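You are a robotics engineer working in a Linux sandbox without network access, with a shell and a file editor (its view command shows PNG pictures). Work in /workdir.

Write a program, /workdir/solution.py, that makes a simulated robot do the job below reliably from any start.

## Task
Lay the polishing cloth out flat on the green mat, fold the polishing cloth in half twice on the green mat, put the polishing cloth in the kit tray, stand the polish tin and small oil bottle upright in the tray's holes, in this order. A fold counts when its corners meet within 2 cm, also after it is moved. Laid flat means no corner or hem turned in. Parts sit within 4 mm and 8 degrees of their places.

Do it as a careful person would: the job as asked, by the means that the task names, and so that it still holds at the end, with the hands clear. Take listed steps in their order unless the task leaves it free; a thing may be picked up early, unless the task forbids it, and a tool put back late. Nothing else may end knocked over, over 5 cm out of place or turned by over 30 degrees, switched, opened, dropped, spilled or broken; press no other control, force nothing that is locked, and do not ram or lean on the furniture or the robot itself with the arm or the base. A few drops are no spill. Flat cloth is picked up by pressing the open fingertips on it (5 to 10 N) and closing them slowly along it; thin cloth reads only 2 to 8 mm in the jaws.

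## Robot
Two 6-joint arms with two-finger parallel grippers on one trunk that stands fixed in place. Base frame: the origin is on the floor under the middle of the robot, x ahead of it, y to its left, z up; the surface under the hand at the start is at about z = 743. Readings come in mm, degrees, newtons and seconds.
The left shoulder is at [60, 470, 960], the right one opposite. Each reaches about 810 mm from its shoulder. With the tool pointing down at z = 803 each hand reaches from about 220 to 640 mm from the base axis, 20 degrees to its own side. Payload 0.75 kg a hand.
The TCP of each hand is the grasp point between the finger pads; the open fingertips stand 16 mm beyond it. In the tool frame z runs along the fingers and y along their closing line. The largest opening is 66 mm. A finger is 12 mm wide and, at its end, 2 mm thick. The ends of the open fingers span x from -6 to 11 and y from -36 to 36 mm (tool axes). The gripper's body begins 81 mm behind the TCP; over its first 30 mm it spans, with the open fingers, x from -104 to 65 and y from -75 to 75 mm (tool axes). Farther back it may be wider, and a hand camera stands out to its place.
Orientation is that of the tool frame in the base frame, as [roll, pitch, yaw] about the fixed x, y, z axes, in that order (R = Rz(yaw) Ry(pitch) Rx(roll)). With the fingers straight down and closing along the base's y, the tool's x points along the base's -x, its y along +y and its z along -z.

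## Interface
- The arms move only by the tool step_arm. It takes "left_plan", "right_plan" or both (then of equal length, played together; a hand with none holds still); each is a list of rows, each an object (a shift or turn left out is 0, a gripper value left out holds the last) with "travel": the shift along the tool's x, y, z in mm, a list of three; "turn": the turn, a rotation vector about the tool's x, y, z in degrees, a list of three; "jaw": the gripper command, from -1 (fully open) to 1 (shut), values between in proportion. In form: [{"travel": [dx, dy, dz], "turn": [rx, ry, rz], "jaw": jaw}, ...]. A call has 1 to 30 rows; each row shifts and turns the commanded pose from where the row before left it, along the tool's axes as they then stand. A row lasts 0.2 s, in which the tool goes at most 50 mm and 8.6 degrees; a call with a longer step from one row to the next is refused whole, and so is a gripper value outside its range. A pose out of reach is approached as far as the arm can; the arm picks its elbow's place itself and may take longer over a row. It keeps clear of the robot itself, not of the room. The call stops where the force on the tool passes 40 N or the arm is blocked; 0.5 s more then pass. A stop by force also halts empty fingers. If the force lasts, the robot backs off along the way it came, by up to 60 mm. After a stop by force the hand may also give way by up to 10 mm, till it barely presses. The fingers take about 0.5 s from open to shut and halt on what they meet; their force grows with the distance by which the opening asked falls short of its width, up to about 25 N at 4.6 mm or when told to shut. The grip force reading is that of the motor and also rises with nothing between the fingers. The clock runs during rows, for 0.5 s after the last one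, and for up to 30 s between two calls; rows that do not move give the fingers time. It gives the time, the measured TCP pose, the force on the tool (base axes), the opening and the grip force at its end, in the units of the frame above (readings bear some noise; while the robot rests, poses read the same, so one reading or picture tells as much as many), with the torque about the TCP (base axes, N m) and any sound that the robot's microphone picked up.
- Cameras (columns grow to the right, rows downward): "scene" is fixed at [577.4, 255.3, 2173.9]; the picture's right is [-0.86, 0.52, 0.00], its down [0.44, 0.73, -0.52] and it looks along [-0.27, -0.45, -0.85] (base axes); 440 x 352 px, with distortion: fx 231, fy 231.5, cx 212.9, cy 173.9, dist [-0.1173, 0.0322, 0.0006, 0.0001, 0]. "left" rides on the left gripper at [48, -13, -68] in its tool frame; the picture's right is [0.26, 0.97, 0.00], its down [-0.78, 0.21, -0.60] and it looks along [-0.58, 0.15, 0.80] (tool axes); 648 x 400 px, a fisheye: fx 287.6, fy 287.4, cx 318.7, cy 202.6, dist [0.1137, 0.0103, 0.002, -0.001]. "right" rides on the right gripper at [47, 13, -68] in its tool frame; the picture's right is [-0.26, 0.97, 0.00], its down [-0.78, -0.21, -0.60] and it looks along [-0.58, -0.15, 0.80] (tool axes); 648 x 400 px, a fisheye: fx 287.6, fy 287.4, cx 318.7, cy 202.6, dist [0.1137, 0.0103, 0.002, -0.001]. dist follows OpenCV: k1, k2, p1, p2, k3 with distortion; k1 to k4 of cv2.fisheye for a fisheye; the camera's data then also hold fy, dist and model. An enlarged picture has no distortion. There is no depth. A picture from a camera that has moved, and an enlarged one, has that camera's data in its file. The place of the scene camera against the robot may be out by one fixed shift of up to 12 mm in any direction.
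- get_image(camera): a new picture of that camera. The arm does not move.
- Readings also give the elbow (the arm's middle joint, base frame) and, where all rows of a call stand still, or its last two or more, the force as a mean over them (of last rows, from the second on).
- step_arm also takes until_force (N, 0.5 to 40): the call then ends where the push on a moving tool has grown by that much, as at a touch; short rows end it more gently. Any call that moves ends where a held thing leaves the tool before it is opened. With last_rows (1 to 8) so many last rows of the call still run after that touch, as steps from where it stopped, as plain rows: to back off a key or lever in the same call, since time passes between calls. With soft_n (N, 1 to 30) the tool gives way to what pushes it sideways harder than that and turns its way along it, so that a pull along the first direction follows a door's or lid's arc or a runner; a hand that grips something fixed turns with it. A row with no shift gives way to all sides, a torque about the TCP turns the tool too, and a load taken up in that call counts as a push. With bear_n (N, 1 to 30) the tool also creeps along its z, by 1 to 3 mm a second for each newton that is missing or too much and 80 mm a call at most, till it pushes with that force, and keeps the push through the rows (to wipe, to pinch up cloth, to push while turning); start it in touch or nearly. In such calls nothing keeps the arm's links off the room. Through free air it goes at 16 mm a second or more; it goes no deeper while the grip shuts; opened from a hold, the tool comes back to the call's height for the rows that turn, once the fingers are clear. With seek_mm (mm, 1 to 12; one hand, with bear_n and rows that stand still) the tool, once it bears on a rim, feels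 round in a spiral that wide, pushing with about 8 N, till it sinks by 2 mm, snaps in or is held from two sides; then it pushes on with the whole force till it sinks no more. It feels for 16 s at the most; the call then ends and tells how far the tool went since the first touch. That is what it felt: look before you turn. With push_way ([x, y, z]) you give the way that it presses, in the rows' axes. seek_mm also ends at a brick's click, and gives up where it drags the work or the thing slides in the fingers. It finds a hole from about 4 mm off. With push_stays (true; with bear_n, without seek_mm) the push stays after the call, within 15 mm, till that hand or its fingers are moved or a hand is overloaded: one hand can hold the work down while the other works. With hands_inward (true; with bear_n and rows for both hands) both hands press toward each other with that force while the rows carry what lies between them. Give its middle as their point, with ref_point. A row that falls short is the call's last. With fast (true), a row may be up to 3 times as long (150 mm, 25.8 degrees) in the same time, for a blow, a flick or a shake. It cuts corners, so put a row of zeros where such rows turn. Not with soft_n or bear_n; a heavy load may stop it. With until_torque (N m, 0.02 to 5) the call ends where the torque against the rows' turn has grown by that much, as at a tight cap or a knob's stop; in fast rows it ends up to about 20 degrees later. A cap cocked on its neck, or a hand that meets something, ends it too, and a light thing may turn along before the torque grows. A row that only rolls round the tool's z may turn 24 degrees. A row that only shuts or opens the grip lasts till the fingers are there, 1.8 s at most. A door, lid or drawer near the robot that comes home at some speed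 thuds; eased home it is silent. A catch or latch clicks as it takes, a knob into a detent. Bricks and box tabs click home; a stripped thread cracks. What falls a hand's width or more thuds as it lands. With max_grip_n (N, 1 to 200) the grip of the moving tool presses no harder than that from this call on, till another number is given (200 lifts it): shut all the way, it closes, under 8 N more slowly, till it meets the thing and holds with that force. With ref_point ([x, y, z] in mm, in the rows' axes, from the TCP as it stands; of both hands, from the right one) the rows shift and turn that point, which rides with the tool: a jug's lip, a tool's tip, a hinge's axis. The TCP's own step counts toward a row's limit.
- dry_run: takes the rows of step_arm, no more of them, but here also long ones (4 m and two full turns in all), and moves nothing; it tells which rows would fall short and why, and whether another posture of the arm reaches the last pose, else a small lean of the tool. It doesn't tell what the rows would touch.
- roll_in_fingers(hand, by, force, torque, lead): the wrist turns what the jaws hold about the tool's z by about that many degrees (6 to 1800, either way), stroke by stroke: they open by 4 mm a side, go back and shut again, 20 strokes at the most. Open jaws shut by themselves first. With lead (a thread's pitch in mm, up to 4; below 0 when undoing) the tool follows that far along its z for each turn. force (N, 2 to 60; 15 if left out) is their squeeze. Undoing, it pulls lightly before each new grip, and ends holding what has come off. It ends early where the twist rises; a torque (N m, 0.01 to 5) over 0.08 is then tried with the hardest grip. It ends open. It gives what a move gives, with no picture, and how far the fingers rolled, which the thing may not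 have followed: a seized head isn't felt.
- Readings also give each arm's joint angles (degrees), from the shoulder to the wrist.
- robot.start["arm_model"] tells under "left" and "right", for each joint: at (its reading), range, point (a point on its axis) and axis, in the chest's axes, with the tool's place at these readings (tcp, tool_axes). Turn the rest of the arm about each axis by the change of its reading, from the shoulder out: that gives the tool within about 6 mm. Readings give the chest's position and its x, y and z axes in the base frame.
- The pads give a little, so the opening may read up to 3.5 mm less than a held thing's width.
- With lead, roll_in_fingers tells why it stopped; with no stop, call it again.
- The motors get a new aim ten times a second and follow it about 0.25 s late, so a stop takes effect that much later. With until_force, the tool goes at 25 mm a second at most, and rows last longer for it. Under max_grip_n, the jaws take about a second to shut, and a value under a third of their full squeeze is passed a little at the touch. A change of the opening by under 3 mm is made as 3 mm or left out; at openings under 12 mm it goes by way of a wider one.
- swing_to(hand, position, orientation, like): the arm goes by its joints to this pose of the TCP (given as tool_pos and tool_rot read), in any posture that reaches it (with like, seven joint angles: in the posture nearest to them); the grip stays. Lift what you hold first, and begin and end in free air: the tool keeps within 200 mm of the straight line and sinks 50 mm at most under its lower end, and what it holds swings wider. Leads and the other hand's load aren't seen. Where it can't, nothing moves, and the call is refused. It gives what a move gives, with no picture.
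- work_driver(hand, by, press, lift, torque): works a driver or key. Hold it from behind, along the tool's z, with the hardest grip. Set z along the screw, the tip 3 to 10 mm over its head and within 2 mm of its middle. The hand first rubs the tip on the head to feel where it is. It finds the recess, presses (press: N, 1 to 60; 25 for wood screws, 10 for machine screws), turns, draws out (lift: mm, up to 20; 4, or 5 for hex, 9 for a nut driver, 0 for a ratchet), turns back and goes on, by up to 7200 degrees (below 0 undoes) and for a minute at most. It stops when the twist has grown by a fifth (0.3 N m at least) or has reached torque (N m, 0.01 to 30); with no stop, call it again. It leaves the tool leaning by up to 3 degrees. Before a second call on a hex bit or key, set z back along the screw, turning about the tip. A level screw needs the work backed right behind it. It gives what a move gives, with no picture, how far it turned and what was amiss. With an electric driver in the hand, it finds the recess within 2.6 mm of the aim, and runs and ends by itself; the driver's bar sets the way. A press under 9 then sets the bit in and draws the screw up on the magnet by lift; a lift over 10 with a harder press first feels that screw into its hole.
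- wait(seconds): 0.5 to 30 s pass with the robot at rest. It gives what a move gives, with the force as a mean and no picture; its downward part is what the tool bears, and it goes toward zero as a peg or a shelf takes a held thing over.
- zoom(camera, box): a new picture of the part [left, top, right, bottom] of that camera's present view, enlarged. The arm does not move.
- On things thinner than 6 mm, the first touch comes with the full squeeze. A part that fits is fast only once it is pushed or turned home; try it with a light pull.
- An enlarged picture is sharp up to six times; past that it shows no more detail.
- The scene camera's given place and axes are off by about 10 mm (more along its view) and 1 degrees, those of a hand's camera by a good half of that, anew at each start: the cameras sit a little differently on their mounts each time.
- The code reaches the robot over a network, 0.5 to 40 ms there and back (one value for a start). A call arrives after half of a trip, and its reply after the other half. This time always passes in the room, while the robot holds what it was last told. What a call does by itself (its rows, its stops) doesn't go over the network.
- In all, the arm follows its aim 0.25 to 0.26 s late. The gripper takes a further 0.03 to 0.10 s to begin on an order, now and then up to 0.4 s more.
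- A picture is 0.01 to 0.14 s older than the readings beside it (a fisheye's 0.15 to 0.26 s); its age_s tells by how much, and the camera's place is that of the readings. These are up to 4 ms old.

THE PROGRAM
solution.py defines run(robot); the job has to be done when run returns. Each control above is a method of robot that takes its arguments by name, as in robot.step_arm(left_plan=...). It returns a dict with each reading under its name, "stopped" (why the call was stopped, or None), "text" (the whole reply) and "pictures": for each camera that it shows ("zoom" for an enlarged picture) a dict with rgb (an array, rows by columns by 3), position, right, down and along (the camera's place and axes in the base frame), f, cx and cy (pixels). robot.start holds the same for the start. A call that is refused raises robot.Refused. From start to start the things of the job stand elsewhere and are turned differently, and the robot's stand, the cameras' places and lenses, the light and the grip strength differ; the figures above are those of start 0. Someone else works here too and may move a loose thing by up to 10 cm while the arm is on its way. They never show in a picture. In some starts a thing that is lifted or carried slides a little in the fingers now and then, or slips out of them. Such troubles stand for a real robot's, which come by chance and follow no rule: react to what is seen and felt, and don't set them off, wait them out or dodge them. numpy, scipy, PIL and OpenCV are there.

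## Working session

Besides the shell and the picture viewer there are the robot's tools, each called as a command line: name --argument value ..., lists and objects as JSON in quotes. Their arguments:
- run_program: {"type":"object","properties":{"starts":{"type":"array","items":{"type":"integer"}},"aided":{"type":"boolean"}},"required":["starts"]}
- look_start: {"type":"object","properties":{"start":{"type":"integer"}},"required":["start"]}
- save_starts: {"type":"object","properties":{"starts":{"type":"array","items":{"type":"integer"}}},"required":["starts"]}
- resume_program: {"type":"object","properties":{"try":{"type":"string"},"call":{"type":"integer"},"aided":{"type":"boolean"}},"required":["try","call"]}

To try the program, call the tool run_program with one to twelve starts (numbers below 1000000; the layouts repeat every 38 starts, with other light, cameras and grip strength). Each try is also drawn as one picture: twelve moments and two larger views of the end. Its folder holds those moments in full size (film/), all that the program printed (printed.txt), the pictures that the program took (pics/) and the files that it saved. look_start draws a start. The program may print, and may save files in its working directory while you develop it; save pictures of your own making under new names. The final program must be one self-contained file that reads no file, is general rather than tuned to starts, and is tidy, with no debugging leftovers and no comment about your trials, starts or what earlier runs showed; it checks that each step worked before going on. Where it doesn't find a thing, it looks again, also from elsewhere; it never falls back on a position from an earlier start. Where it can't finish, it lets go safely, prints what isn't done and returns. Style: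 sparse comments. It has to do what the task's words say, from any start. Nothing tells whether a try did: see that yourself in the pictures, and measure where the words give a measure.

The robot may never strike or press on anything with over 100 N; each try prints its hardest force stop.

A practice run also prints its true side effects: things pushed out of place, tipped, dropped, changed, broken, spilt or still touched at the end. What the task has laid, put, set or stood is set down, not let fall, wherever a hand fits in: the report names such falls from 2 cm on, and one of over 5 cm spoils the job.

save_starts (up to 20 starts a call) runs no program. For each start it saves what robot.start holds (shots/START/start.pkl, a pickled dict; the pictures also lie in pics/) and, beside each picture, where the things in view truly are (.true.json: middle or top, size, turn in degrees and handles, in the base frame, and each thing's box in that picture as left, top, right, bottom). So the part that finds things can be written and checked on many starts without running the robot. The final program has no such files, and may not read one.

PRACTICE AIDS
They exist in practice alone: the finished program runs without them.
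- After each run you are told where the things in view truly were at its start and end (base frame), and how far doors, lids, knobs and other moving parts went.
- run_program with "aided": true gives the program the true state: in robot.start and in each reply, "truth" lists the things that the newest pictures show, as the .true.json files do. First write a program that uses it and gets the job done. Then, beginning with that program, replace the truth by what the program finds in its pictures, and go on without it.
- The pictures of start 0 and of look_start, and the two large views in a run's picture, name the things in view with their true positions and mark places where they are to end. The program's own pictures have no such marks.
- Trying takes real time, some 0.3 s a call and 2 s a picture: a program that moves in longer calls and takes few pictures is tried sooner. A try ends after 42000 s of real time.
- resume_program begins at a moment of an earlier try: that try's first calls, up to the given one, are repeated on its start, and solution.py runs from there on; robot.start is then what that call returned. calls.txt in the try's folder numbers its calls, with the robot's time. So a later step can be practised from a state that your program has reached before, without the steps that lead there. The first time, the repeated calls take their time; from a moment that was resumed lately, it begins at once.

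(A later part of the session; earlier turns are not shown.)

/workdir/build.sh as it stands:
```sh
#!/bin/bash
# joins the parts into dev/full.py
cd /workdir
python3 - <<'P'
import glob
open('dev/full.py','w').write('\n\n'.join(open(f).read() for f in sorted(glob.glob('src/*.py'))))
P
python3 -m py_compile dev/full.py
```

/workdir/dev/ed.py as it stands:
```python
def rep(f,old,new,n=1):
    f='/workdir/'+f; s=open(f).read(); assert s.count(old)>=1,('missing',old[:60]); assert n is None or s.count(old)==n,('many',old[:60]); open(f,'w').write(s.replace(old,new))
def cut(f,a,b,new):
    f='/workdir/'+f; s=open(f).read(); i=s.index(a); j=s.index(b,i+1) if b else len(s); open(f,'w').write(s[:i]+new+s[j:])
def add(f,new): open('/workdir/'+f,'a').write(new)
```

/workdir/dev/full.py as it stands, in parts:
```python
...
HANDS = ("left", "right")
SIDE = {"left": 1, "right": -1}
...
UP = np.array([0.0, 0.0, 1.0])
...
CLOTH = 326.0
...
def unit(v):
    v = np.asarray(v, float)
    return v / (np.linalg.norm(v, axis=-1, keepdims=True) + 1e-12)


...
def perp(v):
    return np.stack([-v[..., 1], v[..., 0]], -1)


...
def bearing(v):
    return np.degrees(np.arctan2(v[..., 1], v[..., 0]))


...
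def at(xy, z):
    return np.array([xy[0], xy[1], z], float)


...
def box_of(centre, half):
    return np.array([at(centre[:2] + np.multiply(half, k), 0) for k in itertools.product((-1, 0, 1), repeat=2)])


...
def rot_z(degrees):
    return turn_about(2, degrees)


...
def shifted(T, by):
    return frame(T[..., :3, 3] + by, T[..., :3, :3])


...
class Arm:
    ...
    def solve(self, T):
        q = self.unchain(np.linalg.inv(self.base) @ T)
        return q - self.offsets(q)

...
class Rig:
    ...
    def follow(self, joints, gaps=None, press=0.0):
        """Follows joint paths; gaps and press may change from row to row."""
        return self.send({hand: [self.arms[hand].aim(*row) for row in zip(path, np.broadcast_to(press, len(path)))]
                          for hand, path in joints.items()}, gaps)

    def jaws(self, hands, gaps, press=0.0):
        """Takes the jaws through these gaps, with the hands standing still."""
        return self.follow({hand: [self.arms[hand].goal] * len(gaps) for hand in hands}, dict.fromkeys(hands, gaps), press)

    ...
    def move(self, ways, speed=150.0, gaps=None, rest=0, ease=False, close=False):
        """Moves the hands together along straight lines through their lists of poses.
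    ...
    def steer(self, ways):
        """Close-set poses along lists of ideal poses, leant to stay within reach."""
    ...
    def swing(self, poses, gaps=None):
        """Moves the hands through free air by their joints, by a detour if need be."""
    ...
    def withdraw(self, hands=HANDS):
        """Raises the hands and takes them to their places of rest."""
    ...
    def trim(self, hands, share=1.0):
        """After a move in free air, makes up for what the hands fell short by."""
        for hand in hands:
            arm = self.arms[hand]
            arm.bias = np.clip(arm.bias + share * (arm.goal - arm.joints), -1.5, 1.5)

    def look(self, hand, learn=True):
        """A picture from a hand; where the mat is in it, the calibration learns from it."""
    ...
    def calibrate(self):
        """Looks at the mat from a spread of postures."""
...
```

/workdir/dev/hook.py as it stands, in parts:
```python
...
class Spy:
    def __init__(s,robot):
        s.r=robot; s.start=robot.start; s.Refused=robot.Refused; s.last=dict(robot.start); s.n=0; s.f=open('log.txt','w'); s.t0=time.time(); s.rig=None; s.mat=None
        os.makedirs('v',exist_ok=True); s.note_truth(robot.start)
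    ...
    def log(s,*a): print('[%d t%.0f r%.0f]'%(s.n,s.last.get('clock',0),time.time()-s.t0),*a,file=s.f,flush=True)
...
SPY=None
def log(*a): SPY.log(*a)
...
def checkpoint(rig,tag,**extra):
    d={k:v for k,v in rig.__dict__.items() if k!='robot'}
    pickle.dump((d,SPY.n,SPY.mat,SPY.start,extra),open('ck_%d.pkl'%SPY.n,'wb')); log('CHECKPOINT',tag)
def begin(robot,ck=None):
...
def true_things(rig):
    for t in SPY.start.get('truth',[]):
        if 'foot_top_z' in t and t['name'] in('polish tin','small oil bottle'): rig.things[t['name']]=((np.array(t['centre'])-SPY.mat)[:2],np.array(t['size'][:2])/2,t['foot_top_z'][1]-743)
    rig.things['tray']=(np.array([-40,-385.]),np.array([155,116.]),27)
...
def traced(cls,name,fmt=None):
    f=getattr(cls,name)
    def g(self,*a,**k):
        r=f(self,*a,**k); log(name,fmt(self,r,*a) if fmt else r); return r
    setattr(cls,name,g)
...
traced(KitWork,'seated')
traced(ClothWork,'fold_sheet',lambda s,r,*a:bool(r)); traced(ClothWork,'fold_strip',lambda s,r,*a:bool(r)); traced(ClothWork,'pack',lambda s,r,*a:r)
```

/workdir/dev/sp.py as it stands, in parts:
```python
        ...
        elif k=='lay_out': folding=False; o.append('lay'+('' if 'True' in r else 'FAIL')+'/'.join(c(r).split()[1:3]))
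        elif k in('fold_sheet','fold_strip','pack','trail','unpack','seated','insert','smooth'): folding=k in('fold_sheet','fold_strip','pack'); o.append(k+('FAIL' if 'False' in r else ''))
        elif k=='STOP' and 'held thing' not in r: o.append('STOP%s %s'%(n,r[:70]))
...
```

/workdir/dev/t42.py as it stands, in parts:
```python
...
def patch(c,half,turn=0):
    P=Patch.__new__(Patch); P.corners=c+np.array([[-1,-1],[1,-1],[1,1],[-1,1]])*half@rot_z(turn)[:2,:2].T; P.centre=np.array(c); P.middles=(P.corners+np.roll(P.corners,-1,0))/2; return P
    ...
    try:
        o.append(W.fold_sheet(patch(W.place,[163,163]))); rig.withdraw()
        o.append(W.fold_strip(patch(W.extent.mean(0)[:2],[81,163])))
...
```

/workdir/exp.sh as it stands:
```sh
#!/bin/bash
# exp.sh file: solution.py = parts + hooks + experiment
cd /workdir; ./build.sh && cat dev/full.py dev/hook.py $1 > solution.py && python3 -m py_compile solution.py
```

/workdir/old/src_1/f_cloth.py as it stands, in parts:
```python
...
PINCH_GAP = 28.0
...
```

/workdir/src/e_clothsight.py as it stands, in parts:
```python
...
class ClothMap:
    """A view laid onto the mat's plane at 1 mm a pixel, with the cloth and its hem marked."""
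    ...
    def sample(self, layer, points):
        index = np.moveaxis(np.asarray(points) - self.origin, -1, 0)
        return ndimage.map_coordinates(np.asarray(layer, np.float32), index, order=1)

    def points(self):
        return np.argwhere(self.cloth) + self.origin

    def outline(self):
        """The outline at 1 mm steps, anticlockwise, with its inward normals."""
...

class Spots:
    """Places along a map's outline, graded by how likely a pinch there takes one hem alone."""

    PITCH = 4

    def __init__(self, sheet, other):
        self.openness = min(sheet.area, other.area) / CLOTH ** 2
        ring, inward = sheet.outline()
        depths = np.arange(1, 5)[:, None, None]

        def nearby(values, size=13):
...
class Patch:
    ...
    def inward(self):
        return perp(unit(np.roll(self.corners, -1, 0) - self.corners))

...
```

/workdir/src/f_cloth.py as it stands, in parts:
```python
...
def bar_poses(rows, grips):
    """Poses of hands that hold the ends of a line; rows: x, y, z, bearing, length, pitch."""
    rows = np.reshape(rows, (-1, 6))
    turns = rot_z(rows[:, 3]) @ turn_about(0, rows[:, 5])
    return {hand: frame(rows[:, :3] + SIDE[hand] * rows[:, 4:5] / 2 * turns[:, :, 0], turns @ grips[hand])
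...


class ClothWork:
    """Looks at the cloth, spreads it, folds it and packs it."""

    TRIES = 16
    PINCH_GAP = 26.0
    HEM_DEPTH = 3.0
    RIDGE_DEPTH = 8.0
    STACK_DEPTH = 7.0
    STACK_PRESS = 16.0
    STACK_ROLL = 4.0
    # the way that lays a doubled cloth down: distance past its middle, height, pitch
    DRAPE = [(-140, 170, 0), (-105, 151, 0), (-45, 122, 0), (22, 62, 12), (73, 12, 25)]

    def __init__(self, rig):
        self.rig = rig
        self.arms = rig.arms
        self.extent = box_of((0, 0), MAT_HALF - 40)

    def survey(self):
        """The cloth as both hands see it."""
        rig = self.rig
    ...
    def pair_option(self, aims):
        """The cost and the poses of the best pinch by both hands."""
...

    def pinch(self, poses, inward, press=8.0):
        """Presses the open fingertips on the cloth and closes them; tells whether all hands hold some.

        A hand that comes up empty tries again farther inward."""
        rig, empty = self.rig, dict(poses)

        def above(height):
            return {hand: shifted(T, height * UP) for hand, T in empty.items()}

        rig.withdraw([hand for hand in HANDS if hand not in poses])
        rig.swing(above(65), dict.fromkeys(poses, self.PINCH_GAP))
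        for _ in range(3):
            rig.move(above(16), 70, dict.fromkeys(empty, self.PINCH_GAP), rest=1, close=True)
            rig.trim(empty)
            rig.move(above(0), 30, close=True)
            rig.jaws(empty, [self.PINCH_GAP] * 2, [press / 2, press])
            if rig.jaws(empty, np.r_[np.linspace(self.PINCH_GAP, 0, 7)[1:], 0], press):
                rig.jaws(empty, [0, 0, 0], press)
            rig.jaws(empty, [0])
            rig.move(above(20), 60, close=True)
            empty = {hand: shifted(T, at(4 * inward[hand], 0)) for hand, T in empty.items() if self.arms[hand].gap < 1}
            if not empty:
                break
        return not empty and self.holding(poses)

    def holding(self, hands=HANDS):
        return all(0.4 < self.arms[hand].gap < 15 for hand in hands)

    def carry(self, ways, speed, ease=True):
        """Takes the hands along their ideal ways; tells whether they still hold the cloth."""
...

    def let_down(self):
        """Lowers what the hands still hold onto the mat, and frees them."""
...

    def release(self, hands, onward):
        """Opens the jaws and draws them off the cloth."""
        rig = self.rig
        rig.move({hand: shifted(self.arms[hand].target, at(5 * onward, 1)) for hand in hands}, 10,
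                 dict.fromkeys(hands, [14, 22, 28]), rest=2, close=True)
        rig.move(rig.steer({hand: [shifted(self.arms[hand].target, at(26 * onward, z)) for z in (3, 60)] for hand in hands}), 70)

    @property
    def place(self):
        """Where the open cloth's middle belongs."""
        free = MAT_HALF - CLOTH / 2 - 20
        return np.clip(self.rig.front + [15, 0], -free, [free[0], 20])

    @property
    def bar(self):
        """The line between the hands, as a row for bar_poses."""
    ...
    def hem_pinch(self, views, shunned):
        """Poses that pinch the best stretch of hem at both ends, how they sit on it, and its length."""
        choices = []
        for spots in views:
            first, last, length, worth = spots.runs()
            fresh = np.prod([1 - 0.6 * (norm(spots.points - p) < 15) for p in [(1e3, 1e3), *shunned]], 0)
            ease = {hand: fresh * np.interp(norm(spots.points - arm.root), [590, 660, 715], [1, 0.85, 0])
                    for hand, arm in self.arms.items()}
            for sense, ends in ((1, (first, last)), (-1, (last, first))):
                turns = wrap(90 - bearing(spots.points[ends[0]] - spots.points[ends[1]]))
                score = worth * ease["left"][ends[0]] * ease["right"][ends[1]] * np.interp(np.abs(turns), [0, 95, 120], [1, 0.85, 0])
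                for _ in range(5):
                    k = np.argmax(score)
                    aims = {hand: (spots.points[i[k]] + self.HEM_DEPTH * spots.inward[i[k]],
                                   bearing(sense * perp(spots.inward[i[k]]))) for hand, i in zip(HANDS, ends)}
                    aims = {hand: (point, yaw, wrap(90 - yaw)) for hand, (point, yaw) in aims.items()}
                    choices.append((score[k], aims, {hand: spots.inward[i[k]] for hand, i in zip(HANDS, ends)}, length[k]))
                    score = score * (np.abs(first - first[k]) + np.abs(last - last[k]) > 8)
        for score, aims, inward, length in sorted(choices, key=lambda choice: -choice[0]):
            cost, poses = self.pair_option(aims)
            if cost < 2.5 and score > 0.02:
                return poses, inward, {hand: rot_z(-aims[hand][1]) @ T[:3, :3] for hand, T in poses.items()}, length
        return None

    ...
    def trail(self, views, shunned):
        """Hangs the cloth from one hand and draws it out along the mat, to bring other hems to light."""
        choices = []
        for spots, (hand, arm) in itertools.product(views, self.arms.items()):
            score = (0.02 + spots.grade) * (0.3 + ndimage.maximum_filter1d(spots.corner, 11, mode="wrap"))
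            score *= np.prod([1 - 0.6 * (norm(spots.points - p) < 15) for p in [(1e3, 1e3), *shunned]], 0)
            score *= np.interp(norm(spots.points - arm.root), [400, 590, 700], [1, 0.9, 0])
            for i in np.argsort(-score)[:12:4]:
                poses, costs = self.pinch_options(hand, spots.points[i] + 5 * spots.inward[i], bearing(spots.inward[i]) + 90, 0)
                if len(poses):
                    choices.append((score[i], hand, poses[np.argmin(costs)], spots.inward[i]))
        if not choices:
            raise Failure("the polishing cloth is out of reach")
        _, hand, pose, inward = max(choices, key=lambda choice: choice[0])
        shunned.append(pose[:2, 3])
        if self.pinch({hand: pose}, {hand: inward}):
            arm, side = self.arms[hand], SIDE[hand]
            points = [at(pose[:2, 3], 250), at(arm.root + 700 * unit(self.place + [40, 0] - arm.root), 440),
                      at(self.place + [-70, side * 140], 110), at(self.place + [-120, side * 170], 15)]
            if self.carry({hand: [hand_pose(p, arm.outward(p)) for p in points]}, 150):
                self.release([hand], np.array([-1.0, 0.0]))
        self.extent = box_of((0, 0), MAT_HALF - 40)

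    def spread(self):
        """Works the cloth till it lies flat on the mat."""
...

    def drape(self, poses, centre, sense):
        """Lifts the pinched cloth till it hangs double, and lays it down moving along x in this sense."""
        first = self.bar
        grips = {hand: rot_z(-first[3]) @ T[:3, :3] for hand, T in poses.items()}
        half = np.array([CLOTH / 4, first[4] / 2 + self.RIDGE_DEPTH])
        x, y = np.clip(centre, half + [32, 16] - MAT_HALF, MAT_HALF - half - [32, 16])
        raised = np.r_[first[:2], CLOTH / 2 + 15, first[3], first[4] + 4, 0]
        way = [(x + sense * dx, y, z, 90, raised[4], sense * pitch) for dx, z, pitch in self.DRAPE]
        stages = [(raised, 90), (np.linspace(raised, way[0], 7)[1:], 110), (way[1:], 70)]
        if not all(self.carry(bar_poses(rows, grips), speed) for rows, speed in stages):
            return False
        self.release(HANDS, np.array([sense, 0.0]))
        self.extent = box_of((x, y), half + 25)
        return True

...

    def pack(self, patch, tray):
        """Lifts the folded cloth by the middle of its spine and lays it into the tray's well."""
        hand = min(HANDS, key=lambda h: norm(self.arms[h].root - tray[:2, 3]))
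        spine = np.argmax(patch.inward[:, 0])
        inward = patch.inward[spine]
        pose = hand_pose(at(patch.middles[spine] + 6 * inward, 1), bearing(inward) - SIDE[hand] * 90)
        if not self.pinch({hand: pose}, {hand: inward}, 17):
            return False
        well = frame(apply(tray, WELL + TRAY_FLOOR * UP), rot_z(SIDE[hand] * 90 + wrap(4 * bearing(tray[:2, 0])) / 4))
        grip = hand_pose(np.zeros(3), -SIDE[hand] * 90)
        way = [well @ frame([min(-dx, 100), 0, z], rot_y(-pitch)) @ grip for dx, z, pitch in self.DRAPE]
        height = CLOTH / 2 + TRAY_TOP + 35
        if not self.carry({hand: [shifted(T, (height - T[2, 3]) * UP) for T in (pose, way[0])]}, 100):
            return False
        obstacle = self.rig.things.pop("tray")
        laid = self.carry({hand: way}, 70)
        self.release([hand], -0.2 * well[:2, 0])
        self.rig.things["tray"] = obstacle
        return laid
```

View /workdir/pics/a.png

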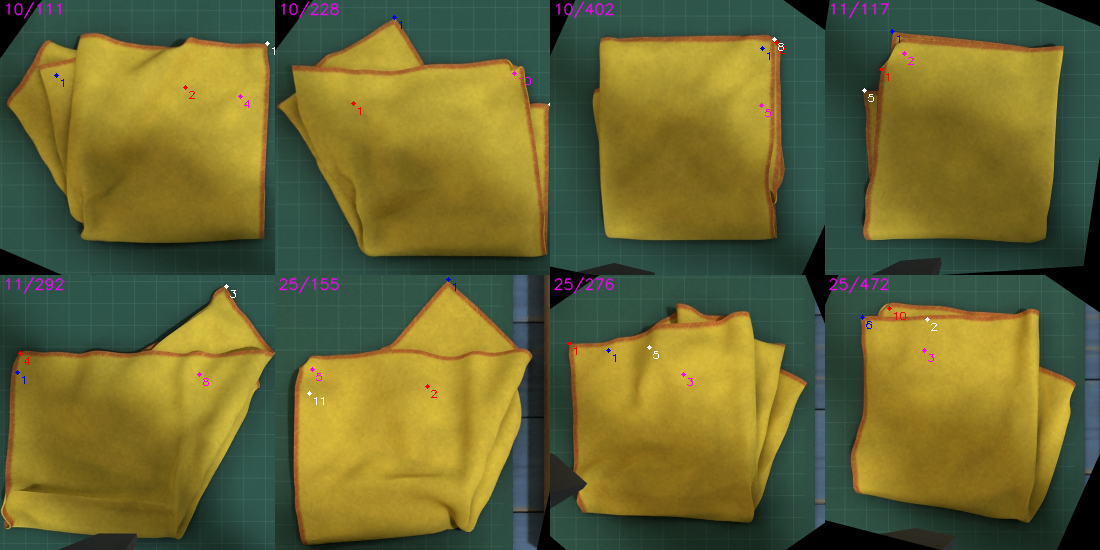

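```bash
cd /workdir; cp -r src old/src_midlift; cd dev; python3 - <<'P'
from ed import *
f='src/f_cloth.py'
rep('src/e_clothsight.py','''

class Spots:''','''
    def border(self, point, inward, reach):
        """How far inward of a point the outline runs that faces this way near it; or None."""
        if self.area < 500:
            return None
        ring, normals = self.outline()
        near = (np.abs((ring - point) @ perp(inward)) < 14) & (np.abs((ring - point) @ inward) < reach)
        near &= (normals @ inward > 0.75) & (self.sample(self.bare, ring - 5 * normals) > 0.5)
        return np.median((ring[near] - point) @ inward) if near.sum() > 8 else None

    def corner(self, guess, ways, reach):
        """The corner near a guess whose hems run along these two ways; or None."""
        for span in (reach + 20, 24):
            offsets = [self.border(guess + span * other, way, reach) for way, other in (ways, ways[::-1])]
            if None in offsets:
                return None
            guess = guess + np.dot(offsets, ways)
        return guess


class Spots:''')
cut(f,'    PINCH_GAP = 26.0','    def __init__','''    PINCH_GAP = 26.0
    # how far a pinch's middle lies inside the hem, and how far from a corner
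    HEM_DEPTH = 1.0
    EAR = 14.0
    STACK_ROLL = 4.0
    # the way of a hem that is folded over: distance short of the other hem, height, pitch
    ARC = [(160, 178, 0), (135, 150, 5), (85, 112, 12), (42, 66, 20), (20, 30, 25)]

''')
cut(f,'    def pinch(self','    def holding','''    def pinch(self, poses, ways, stacked=(), press=7.0):
        """Presses the open fingertips on hems and closes them; tells whether all hands hold some cloth.

        Each hand has the way inward from its hem, and at a corner also the way along it.
        Those in stacked are to take two layers. A hand that fails tries again with a deeper bite."""
        rig, empty = self.rig, dict(poses)

        def above(height):
            return {hand: shifted(T, height * UP) for hand, T in empty.items()}

        rig.withdraw([hand for hand in HANDS if hand not in poses])
        rig.swing(above(65), dict.fromkeys(poses, self.PINCH_GAP))
        edges = {hand: T[:2, 3] - np.dot([self.HEM_DEPTH, self.EAR][:len(ways[hand])], ways[hand]) for hand, T in poses.items()}
        for deeper in (0, 2, 5, 9):
            gap = self.PINCH_GAP + deeper
            for hand in empty:
                edge = self.find_edge(hand, edges[hand], ways[hand])
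                poses[hand], edges[hand] = shifted(poses[hand], at(edge - edges[hand], 0)), edge
                empty[hand] = shifted(poses[hand], at(deeper / 2 * ways[hand][0], 0))
            rig.move(above(16), 70, dict.fromkeys(empty, gap), rest=1, close=True)
            rig.trim(empty)
            rig.move(above(0), 30, close=True)
            rig.jaws(empty, [gap] * 2, [press / 2, press])
            if rig.jaws(empty, np.r_[np.linspace(gap, 0, 7)[1:], 0], press):
                rig.jaws(empty, [0, 0, 0], press)
            rig.jaws(empty, [0])
            rig.move(above(20), 60, close=True)
            empty = {hand: T for hand, T in empty.items() if self.arms[hand].gap < 1
                     or hand in stacked and not self.lifts_stack(hand, edges[hand], ways[hand])}
            if not empty:
                break
            rig.move(above(5), 50, close=True)
            rig.jaws(empty, [14, gap])
            rig.move(above(55), 80, close=True)
        return not empty and self.holding(poses)

    def find_edge(self, hand, guess, ways):
        """The hem or corner below a hand, where its own camera shows it; else the guess."""
        sheet = ClothMap(self.rig.look(hand), guess)
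        corner = sheet.corner(guess, ways, 20) if len(ways) == 2 else None
        return guess + (sheet.border(guess + 20 * sum(ways[1:]), ways[0], 20) or 0) * ways[0] if corner is None else corner

    def lifts_stack(self, hand, corner, ways):
        """Draws the pinched corner back a little to see that no layer has stayed behind."""
        pose = self.arms[hand].target
        self.rig.move({hand: shifted(pose, at(18 * ways[0], 8))}, 60, close=True)
        sheet = ClothMap(self.rig.look(hand, learn=False), corner)
        self.rig.move({hand: pose}, 60, close=True)
        return sheet.sample(sheet.cloth, corner + np.mgrid[2:11:2, 4:30:2].reshape(2, -1).T @ ways).mean() < 0.12

''')
rep(f,"{hand: spots.inward[i[k]] for hand, i in zip(HANDS, ends)}, length[k]","{hand: spots.inward[i[[k]]] for hand, i in zip(HANDS, ends)}, length[k]")
rep(f,"spots.points[i] + 5 * spots.inward[i]","spots.points[i] + self.HEM_DEPTH * spots.inward[i]")
rep(f,"self.pinch({hand: pose}, {hand: inward}):","self.pinch({hand: pose}, {hand: [inward]}):")
rep(f,"return np.clip(self.rig.front + [15, 0], -free, [free[0], 20])","return np.clip(self.rig.front + [15, 25], -free, free)")
cut(f,'    def drape','    def pack','''    def fold(self, patch, onward, stacked=()):
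        """Takes the two corners that lie against this way, and lays them on the other two."""
        rig = self.rig
        side = np.argmax(patch.inward @ onward)
        onward, leftward = patch.inward[side], perp(patch.inward[side])
        ways = {hand: np.array([onward, -SIDE[hand] * leftward]) for hand in HANDS}
        corners = dict(zip(HANDS, patch.corners[[side, side - 3]]))
        _, poses = self.pair_option({
            hand: (corners[hand] + [self.HEM_DEPTH, self.EAR] @ ways[hand], bearing(-leftward), 0,
                   *((8, 10, self.STACK_ROLL) if hand in stacked else (1, 50 if stacked else 20))) for hand in HANDS})
        if not poses or not self.pinch(poses, ways, stacked):
            return False
        first = self.bar
        grips = {hand: rot_z(-first[3]) @ T[:3, :3] for hand, T in poses.items()}
        width = first[4] + 2 * self.EAR
        if not self.carry(bar_poses([*first[:2], 232, first[3], first[4] - 1, 0], grips), 100):
            return False
        end = first[:2] + 170 * onward
        for reach, stage in ((45, self.ARC[:3]), (15, self.ARC[3:])):
            found = [ClothMap(rig.look(hand), end).corner(end + SIDE[hand] * width / 2 * leftward,
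                                                          np.array([-onward, -SIDE[hand] * leftward]), reach) for hand in HANDS]
            if all(corner is not None for corner in found):
                end, leftward = np.mean(found, 0), unit(found[0] - found[1])
                onward = -perp(leftward)
            rows = [(*end - short * onward, z, bearing(leftward), first[4] - 1, pitch) for short, z, pitch in stage]
            if not self.carry(bar_poses(rows, grips), 90):
                return False
        rig.trim(HANDS)
        if not self.carry(bar_poses([*end - 8 * onward, 9 + 3 * len(stacked), *rows[-1][3:]], grips), 40, False):
            return False
        self.release(HANDS, onward)
        self.extent = box_of(end - CLOTH / 4 * onward, np.abs(onward) * CLOTH / 4 + np.abs(leftward) * width / 2 + 25)
        return True

''')
rep('dev/hook.py',"traced(ClothWork,'fold_sheet',lambda s,r,*a:bool(r)); traced(ClothWork,'fold_strip',lambda s,r,*a:bool(r));","traced(ClothWork,'fold',lambda s,r,*a:bool(r)); traced(ClothWork,'lifts_stack'); traced(ClothWork,'find_edge',lambda s,r,h,g,w:(h,r-g)); traced(ClothMap,'corner',lambda s,r,g,*a:(r,None if r is None else r-g));")
rep('dev/sp.py',"'fold_sheet','fold_strip'","'fold'",2)
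rep('dev/sp.py',"'insert','smooth'","'insert','lifts_stack'")
cut('dev/t42.py',"        o.append(W.fold_sheet","    except",'''        W.find_edge=lambda h,g,w:g; W.lifts_stack=lambda *a:True; rig.look=lambda *a,**k:None; full.ClothMap=lambda *a:types.SimpleNamespace(corner=lambda g,*a:g)
        o.append(W.fold(patch(W.place,[163,163]),[1,0])); rig.withdraw()
        o.append(W.fold(patch(W.extent.mean(0)[:2],[81,163]),[0,1],['right']))
''')
P
cd ..; ./build.sh; cd dev; python3 t42.py
```

```text
0 [493 -19] [P [372 -90 0 413 90 0] R [[24 0] [19 0]] True P [658 -19 36 506 0 3] R [[-31 18] [6 -19]] True] ap31 j2 -3.0
1 [393  81] [P [365 -90 0 408 90 0] R [[24 0] [24 0]] True P [653 -20 29 499 0 3] R [[-27 21] [6 -19]] True] ap18 j2 -1.9
2 [443  31] [P [370 -90 0 411 90 0] R [[24 0] [20 0]] True P [657 -19 36 504 0 3] R [[-27 22] [6 -19]] True] ap31 j2 -3.2
3 [443 131] [P [331 -90 0 455 90 0] R [[24 0] [14 -4]] True P [609 0 29 539 0 3] R [[-28 16] [6 -35]] True] ap18 j2 -2.5
7 [393 -69] [P [398 -90 0 375 90 0] R [[24 0] [24 0]] True False] ap54 j2 -7.1
10 [393 -19] [P [366 -90 0 407 90 0] R [[24 0] [24 0]] True P [654 -29 29 498 0 3] R [[-24 17] [6 -13]] True] ap19 j2 -2.5
11 [393  31] [P [366 -90 0 407 90 0] R [[24 0] [24 0]] True P [654 -29 29 498 0 3] R [[-24 17] [6 -13]] True] ap19 j2 -2.5
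18 [543 -69] [P [434 -90 0 412 90 0] R [[9 0] [14 0]] True P [715 -50 42 522 0 3] R [[-20 22] [6 -25]] True] ap27 j2 -2.2
20 [443  81] [P [369 -90 0 412 90 0] R [[24 0] [20 0]] True P [656 -19 36 504 0 3] R [[-27 22] [6 -19]] True] ap31 j2 -3.5
21 [443 -69] [P [402 -90 0 379 90 0] R [[24 0] [24 0]] True P [694 -49 36 479 0 3] R [[-18 23] [6 -8]] True] ap21 j2 -4.2
25 [493  81] [P [371 -90 0 414 90 0] R [[24 0] [19 0]] True P [657 -19 36 507 0 3] R [[-31 18] [6 -19]] True] ap31 j2 -3.3
26 [393 131] [P [326 -90 0 451 90 0] R [[24 0] [14 0]] True P [606 0 29 534 0 3] R [[-28 16] [6 -34]] True] ap18 j2 -3.6
28 [443 -19] [P [370 -90 0 411 90 0] R [[24 0] [20 0]] True P [657 -19 36 504 0 3] R [[-27 22] [6 -19]] True] ap31 j2 -3.3
```

```bash
cd /workdir/dev; python3 - <<'P'
from ed import *
f='src/f_cloth.py'
rep(f,"self.rig.front + [15, 25]","self.rig.front + [25, 20]")
cut(f,'    def release','    @property','''    def release(self, hands, onward):
        """Opens the jaws, keeping the lower fingertip at its height, and draws them off the cloth."""
        rig = self.rig
        poses = {hand: self.arms[hand].target for hand in hands}
        rig.move({hand: shifted(T, at(5 * onward, 1 + 13 * abs(T[2, 1]))) for hand, T in poses.items()}, 12,
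                 dict.fromkeys(hands, np.linspace(14, 28, 6)), rest=2, close=True)
        rig.move(rig.steer({hand: [shifted(self.arms[hand].target, at(26 * onward, z)) for z in (3, 60)] for hand in hands}), 70)

''')
rep(f,"""        rig.move({hand: shifted(T, at(5 * onward, 1 + 13 * abs(T[2, 1]))) for hand, T in poses.items()}, 12,
                 dict.fromkeys(hands, np.linspace(14, 28, 6)), rest=2, close=True)
""","""        gaps = np.array([14, 20, 26, 26, 26])
        rig.follow({hand: self.arms[hand].solve(np.array([shifted(T, at(onward * gap / 5, 1 + gap / 2 * abs(T[2, 1]))) for gap in gaps]))
                    for hand, T in poses.items()}, dict.fromkeys(hands, gaps))
""")
P
cat > e18.py <<'P'
@guarded
def run(robot):
    global SNAP
    SNAP=False
    rig=begin(robot); rig.calibrate(); true_things(rig); W=ClothWork(rig); W.TRIES=6
    for cycle in range(2):
        if time.time()-SPY.t0>1100: break
        SNAP=False; P=W.spread(); checkpoint(rig,'flat',P=P); SNAP=True
        try:
            if W.fold(P,[1,0]):
                P=W.survey(); checkpoint(rig,'strip',P=P)
                if W.fold(P,[0,1],['right']): P=W.survey(); checkpoint(rig,'packet',P=P)
        except Failure as e: log(traceback.format_exc()[-600:])
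        W.let_down()
P
cd ..; ./exp.sh dev/e18.py; cd dev; python3 t42.py | grep -E "^(7|18|3) "
```

```text
3 [443 131] [P [338 -90 0 460 90 0] R [[24 0] [14 -6]] True P [613 0 29 546 0 3] R [[-28 16] [6 -35]] True] ap18 j2 -2.8
7 [393 -69] [P [398 -90 0 375 90 0] R [[24 0] [24 0]] True False] ap54 j2 -7.6
18 [543 -69] [P [434 -90 0 412 90 0] R [[9 0] [14 0]] True P [715 -50 42 522 0 3] R [[-20 22] [6 -25]] True] ap27 j2 -2.2
```

run_program --starts '[10,20,25,7,11,28]' --aided true

```text
start 10: the program ran to its end; ended at 350 s after 255 calls; force stops 0; side effects: none; picture: runs/038_start10/film.png
truly, at the start (base frame, mm): polishing cloth middle [373.0, -40.0, 757.0], its own corners [[345.0, 59.0, 753.0], [378.0, -47.0, 744.0], [452.0, -190.0, 747.0], [308.0, 12.0, 744.0]], 27% lying open; green mat top [393.0, -19.0, 743.0], turned -90.0 degrees; kit tray top [314.0, -404.0, 745.0], turned -90.0 degrees; polish tin middle [247.0, 307.0, 754.0], turned 86.0 degrees; small oil bottle middle [528.0, 299.0, 777.0], turned 171.0 degrees; kit tray middle [353.0, -404.0, 755.0], turned -90.0 degrees
truly, at the end (base frame, mm): polishing cloth middle [352.0, -5.0, 746.0], its own corners [[438.0, 156.0, 746.0], [401.0, -169.0, 744.0], [419.0, -177.0, 751.0], [443.0, 132.0, 750.0]], 50% lying open; green mat top [393.0, -19.0, 743.0], turned -90.0 degrees; kit tray top [314.0, -404.0, 745.0], turned -90.0 degrees; polish tin middle [247.0, 307.0, 754.0], turned 86.0 degrees; small oil bottle middle [528.0, 299.0, 777.0], turned 171.0 degrees; kit tray middle [353.0, -404.0, 755.0], turned -90.0 degrees; teal dowel middle [340.0, -749.0, 783.0], turned -90.0 degrees; teal dowel middle [378.0, -749.0, 783.0], turned -90.0 degrees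; teal dowel middle [302.0, -749.0, 783.0], turned -90.0 degrees; teal dowel middle [416.0, -749.0, 783.0], turned -90.0 degrees; teal dowel middle [454.0, -749.0, 783.0], turned -90.0 degrees

start 20: the program ran to its end; ended at 477 s after 339 calls; force stops 0; side effects: none; picture: runs/038_start20/film.png
truly, at the start (base frame, mm): polishing cloth middle [432.0, 46.0, 760.0], its own corners [[352.0, 112.0, 744.0], [425.0, 29.0, 744.0], [572.0, 14.0, 744.0], [357.0, 48.0, 753.0]], 21% lying open; green mat top [443.0, 81.0, 743.0], turned -90.0 degrees; kit tray top [364.0, -304.0, 745.0], turned -90.0 degrees; polish tin middle [618.0, 404.0, 754.0], turned -167.0 degrees; small oil bottle middle [300.0, 378.0, 777.0], turned -22.0 degrees; kit tray middle [403.0, -304.0, 755.0], turned -90.0 degrees
truly, at the end (base frame, mm): polishing cloth middle [383.0, -47.0, 748.0], its own corners [[449.0, 56.0, 745.0], [421.0, 51.0, 747.0], [475.0, 8.0, 744.0], [473.0, 6.0, 746.0]], 29% lying open; green mat top [443.0, 81.0, 743.0], turned -90.0 degrees; kit tray top [364.0, -304.0, 745.0], turned -90.0 degrees; polish tin middle [618.0, 404.0, 754.0], turned -167.0 degrees; small oil bottle middle [300.0, 378.0, 777.0], turned -22.0 degrees; kit tray middle [403.0, -304.0, 755.0], turned -90.0 degrees; teal dowel middle [352.0, -649.0, 783.0], turned -90.0 degrees; teal dowel middle [390.0, -649.0, 783.0], turned -90.0 degrees; teal dowel middle [428.0, -649.0, 783.0], turned -90.0 degrees; teal dowel middle [466.0, -649.0, 783.0], turned -90.0 degrees; dowel holder middle [428.0, -649.0, 751.0], turned -90.0 degrees; teal dowel middle [504.0, -649.0, 783.0], turned -90.0 degrees
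Trying again: an arm was stopped on its way

start 25: the program ran to its end; ended at 703 s after 474 calls; force stops 0; side effects: none; picture: runs/038_start25/film.png
truly, at the start (base frame, mm): polishing cloth middle [459.0, 85.0, 756.0], its own corners [[372.0, 138.0, 744.0], [453.0, 63.0, 744.0], [587.0, 59.0, 749.0], [372.0, 69.0, 744.0]], 25% lying open; green mat top [493.0, 81.0, 743.0], turned -90.0 degrees; kit tray top [414.0, -304.0, 745.0], turned -90.0 degrees; polish tin middle [329.0, 388.0, 754.0], turned 165.0 degrees; small oil bottle middle [512.0, 371.0, 777.0], turned 117.0 degrees
truly, at the end (base frame, mm): polishing cloth middle [458.0, 25.0, 745.0], its own corners [[294.0, 184.0, 750.0], [316.0, -117.0, 744.0], [617.0, -115.0, 744.0], [610.0, 179.0, 753.0]], 97% lying open; green mat top [493.0, 81.0, 743.0], turned -90.0 degrees; kit tray top [414.0, -304.0, 745.0], turned -90.0 degrees; polish tin middle [329.0, 388.0, 754.0], turned 165.0 degrees; small oil bottle middle [512.0, 371.0, 777.0], turned 117.0 degrees; kit tray middle [453.0, -304.0, 755.0], turned -90.0 degrees; teal dowel middle [402.0, -649.0, 783.0], turned -90.0 degrees; teal dowel middle [440.0, -649.0, 783.0], turned -90.0 degrees; teal dowel middle [478.0, -649.0, 783.0], turned -90.0 degrees; teal dowel middle [516.0, -649.0, 783.0], turned -90.0 degrees; dowel holder middle [478.0, -649.0, 751.0], turned -90.0 degrees; teal dowel middle [554.0, -649.0, 783.0], turned -90.0 degrees
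EXC Failure('the polishing cloth could not be laid flat')

start 7: the program ran to its end; ended at 405 s after 248 calls; force stops 0; side effects: none; picture: runs/038_start7/film.png
truly, at the start (base frame, mm): polishing cloth middle [419.0, -140.0, 759.0], its own corners [[383.0, -40.0, 744.0], [418.0, -135.0, 744.0], [520.0, -235.0, 744.0], [349.0, -121.0, 744.0]], 27% lying open; green mat top [393.0, -69.0, 743.0], turned -90.0 degrees; kit tray top [314.0, -454.0, 745.0], turned -90.0 degrees; polish tin middle [251.0, 242.0, 754.0], turned 137.0 degrees; small oil bottle middle [504.0, 246.0, 777.0], turned 69.0 degrees; kit tray middle [353.0, -454.0, 755.0], turned -90.0 degrees
truly, at the end (base frame, mm): polishing cloth middle [419.0, 3.0, 746.0], its own corners [[579.0, 154.0, 762.0], [563.0, -156.0, 744.0], [288.0, -144.0, 765.0], [272.0, 115.0, 744.0]], 88% lying open; green mat top [393.0, -69.0, 743.0], turned -90.0 degrees; kit tray top [314.0, -454.0, 745.0], turned -90.0 degrees; polish tin middle [251.0, 242.0, 754.0], turned 137.0 degrees; small oil bottle middle [504.0, 246.0, 777.0], turned 69.0 degrees; kit tray middle [353.0, -454.0, 755.0], turned -90.0 degrees; sample holder middle [578.0, 640.0, 748.0], turned -90.0 degrees
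EXC Failure('the polishing cloth could not be laid flat')

start 11: the program ran to its end; ended at 392 s after 281 calls; force stops 0; side effects: none; picture: runs/038_start11/film.png
truly, at the start (base frame, mm): polishing cloth middle [401.0, -46.0, 757.0], its own corners [[327.0, 48.0, 744.0], [412.0, -49.0, 744.0], [512.0, -138.0, 744.0], [331.0, -57.0, 744.0]], 27% lying open; green mat top [393.0, 31.0, 743.0], turned -90.0 degrees; kit tray top [314.0, -354.0, 745.0], turned -90.0 degrees; polish tin middle [355.0, 324.0, 754.0], turned 81.0 degrees; small oil bottle middle [434.0, 327.0, 777.0], turned 94.0 degrees; kit tray middle [353.0, -354.0, 755.0], turned -90.0 degrees
truly, at the end (base frame, mm): polishing cloth middle [349.0, -48.0, 748.0], its own corners [[445.0, -25.0, 745.0], [415.0, 36.0, 751.0], [442.0, 39.0, 759.0], [447.0, -38.0, 750.0]], 31% lying open; green mat top [393.0, 31.0, 743.0], turned -90.0 degrees; kit tray top [314.0, -354.0, 745.0], turned -90.0 degrees; polish tin middle [355.0, 324.0, 754.0], turned 81.0 degrees; small oil bottle middle [434.0, 327.0, 777.0], turned 94.0 degrees; kit tray middle [353.0, -354.0, 755.0], turned -90.0 degrees; teal dowel middle [340.0, -699.0, 783.0], turned -90.0 degrees; teal dowel middle [378.0, -699.0, 783.0], turned -90.0 degrees; teal dowel middle [302.0, -699.0, 783.0], turned -90.0 degrees; teal dowel middle [416.0, -699.0, 783.0], turned -90.0 degrees; teal dowel middle [454.0, -699.0, 783.0], turned -90.0 degrees; dowel holder middle [378.0, -699.0, 751.0], turned -90.0 degrees; four-slot shelf middle [383.0, 730.0, 746.0], turned -90.0 degrees

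start 28: the program ran to its end; ended at 637 s after 441 calls; force stops 0; side effects: none; picture: runs/038_start28/film.png
truly, at the start (base frame, mm): polishing cloth middle [496.0, -29.0, 759.0], its own corners [[412.0, 34.0, 744.0], [478.0, -44.0, 744.0], [646.0, -105.0, 744.0], [428.0, -52.0, 744.0]], 27% lying open; green mat top [443.0, -19.0, 743.0], turned -90.0 degrees; kit tray top [364.0, -404.0, 745.0], turned -90.0 degrees; polish tin middle [374.0, 289.0, 754.0], turned -87.0 degrees; small oil bottle middle [513.0, 261.0, 777.0], turned 16.0 degrees
truly, at the end (base frame, mm): polishing cloth middle [376.0, -47.0, 747.0], its own corners [[448.0, 38.0, 748.0], [449.0, 52.0, 748.0], [472.0, -8.0, 752.0], [457.0, -13.0, 744.0]], 29% lying open; green mat top [443.0, -19.0, 743.0], turned -90.0 degrees; kit tray top [364.0, -404.0, 745.0], turned -90.0 degrees; polish tin middle [374.0, 289.0, 754.0], turned -87.0 degrees; small oil bottle middle [513.0, 261.0, 777.0], turned 16.0 degrees; kit tray middle [403.0, -404.0, 755.0], turned -90.0 degrees; four-slot shelf middle [433.0, 680.0, 746.0], turned -90.0 degrees; teal dowel middle [352.0, -749.0, 783.0], turned -90.0 degrees; teal dowel middle [390.0, -749.0, 783.0], turned -90.0 degrees; sample fob middle [604.0, 620.0, 760.0], turned -90.0 degrees; teal dowel middle [428.0, -749.0, 783.0], turned -90.0 degrees; three-slot shelf middle [523.0, 680.0, 746.0], turned -90.0 degrees; teal dowel middle [466.0, -749.0, 783.0], turned -90.0 degrees
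```

```bash
cd /workdir; python3 dev/sp.py '038*' | sed -E 's/ b \[/ b[/g; s/  +/ /g; s/lifts_stack/LS/g'
```

```text
10: <34 a0.27> p[1.6 1.6] lay296/295 <61 a0.98 u0.6> p[1.9 1.6] fold <116 [160 327 164 328] b[1 0 2 4] r3 s7 a0.50 [100 100 100 2] MIS [16, 15]> foldFAIL <125 [160 327 165 328] b[2 1 1 5] r3 s7 a0.50 [100 100 100 2] MIS [16, 15]> p[1.5 1.3] lay296/297 <150 a0.99 u0.6> p[1.6 1.3] fold <185 [159 323 166 329] b[1 1 2 5] r5 s6 a0.50 [100 100 100 2] MIS [14, 12]> LSFAIL LSFAIL LSFAIL LSFAIL p[2.2 34.8] foldFAIL t341
11: <34 a0.28> p[2.2 1.9] lay260/247 <77 a0.98 u0.9> p[1.9 1.9] fold <119 [162 321 166 330] b[1 8 4 4] r6 s8 a0.50 [100 100 100 3] MIS [15, 6]> foldFAIL <128 [161 321 165 330] b[1 8 4 3] r6 s8 a0.50 [100 100 100 2] MIS [15, 6]> p[1.6 1.6] lay284/293 <165 a1.01 u0.4> p[2.2 1.6] fold <220 [173 330 163 332] b[5 6 7 2] r6 s10 a0.53 [100 100 99 2] MIS [8, 26]> LSFAIL LS p[2.5 1.9] fold <278 [183 200 166 178] b[2 12 6 12] r18 s33 a0.31 [12 99 100 3] MIS 80> t390
20: <34 a0.21> p[1.6 1.6] lay280/287 <72 a0.99 u0.5> p[1.6 1.6] fold <107 [166 321 163 329] b[2 2 3 4] r6 s7 a0.51 [100 100 100 2] MIS [14, 19]> LS p[1.6 2.0] fold <150 [163 184 187 165] b[1 2 19 6] r15 s38 a0.28 [3 100 100 5] MIS 56> <159 [162 184 189 165] b[1 2 19 6] r16 s39 a0.29 [4 100 100 5] MIS 56> STOP160 short can: row 6 (row 6: the arm would meet the other arm; short by 1 <171 [163 184 186 165] b[1 2 18 5] r15 s38 a0.28 [3 100 100 7] MIS 56> p[1.6 1.6] lay164/385 <219 a0.66> p[2.0 2.0] lay296/302 <246 a0.99 u0.7> p[1.6 1.6] fold <281 [161 321 158 329] b[2 2 1 4] r4 s9 a0.49 [100 100 100 2] MIS [16, 7]> LS p[1.6 1.6] fold <336 [165 189 183 167] b[0 2 17 2] r15 s33 a0.29 [5 100 100 7] MIS 69> t474
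25: <38 a0.26> p[1.9 1.1] lay144/170 <69 a0.60> p[1.9 1.9] lay220/219 <111 a0.94 u2.4> p[2.2 1.9] lay296/295 <154 a1.00 u0.7> p[1.5 1.9] fold <189 [167 326 158 332] b[3 6 3 2] r6 s10 a0.51 [100 100 100 3] MIS [6, 21]> LSFAIL LSFAIL LSFAIL LSFAIL p[1.9 34.8] foldFAIL <273 [391 363 391 363] b[38 23 227 4] r168 s167 a0.57 [100 100 100 18] MIS [19, 36]> p[1.9 1.9] lay288/296 <306 a1.00 u0.8> p[7.8 2.2] layFAIL284/278 <351 a0.27> p[1.5 65.9] trail <378 a0.29> p[1.9 2.2] lay188/319 <413 a0.91> p[1.9 1.9] lay264/265 <454 a0.98 u2.0> p[1.9 1.9] lay252/261 devmod.Failure: the polishing cloth could not be laid flat t703
28: <34 a0.27> p[1.6 1.6] lay192/212 <82 a0.73> p[1.6 1.2] lay284/300 <109 a1.00 u1.4> p[1.6 1.6] lay244/258 <162 a1.01 u0.7> p[2.0 1.6] fold <197 [164 329 162 331] b[2 2 1 3] r3 s6 a0.51 [100 100 100 2] MIS [6, 17]> LSFAIL LS p[2.0 1.6] fold <252 [168 191 198 165] b[2 1 39 3] r30 s31 a0.29 [1 100 100 1] MIS 62> <261 [168 190 197 164] b[2 0 38 3] r29 s30 a0.29 [1 100 100 1] MIS 62> p[2.0 1.2] lay176/147 <291 a0.56> p[2.4 2.0] lay228/302 <348 a0.99 u0.7> p[1.6 1.6] fold <383 [166 326 162 329] b[6 1 6 5] r6 s7 a0.51 [100 100 100 2] MIS [2, 17]> LSFAIL LS p[2.0 2.0] fold <438 [168 192 188 171] b[1 1 27 2] r24 s27 a0.30 [4 100 100 1] MIS 65> t634
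7: <38 a0.27> p[1.9 1.9] layFAIL296/308 <80 a0.36> p[65.4 3.4] trail <107 a0.29> p[1.5 1.5] lay316/384 <141 a0.49> p[1.1 1.5] layFAIL212/200 <170 a0.30> p[1.5 1.5] lay340/320 <212 a0.43> p[1.9 2.3] lay132/247 devmod.Failure: the polishing cloth could not be laid flat t405
```

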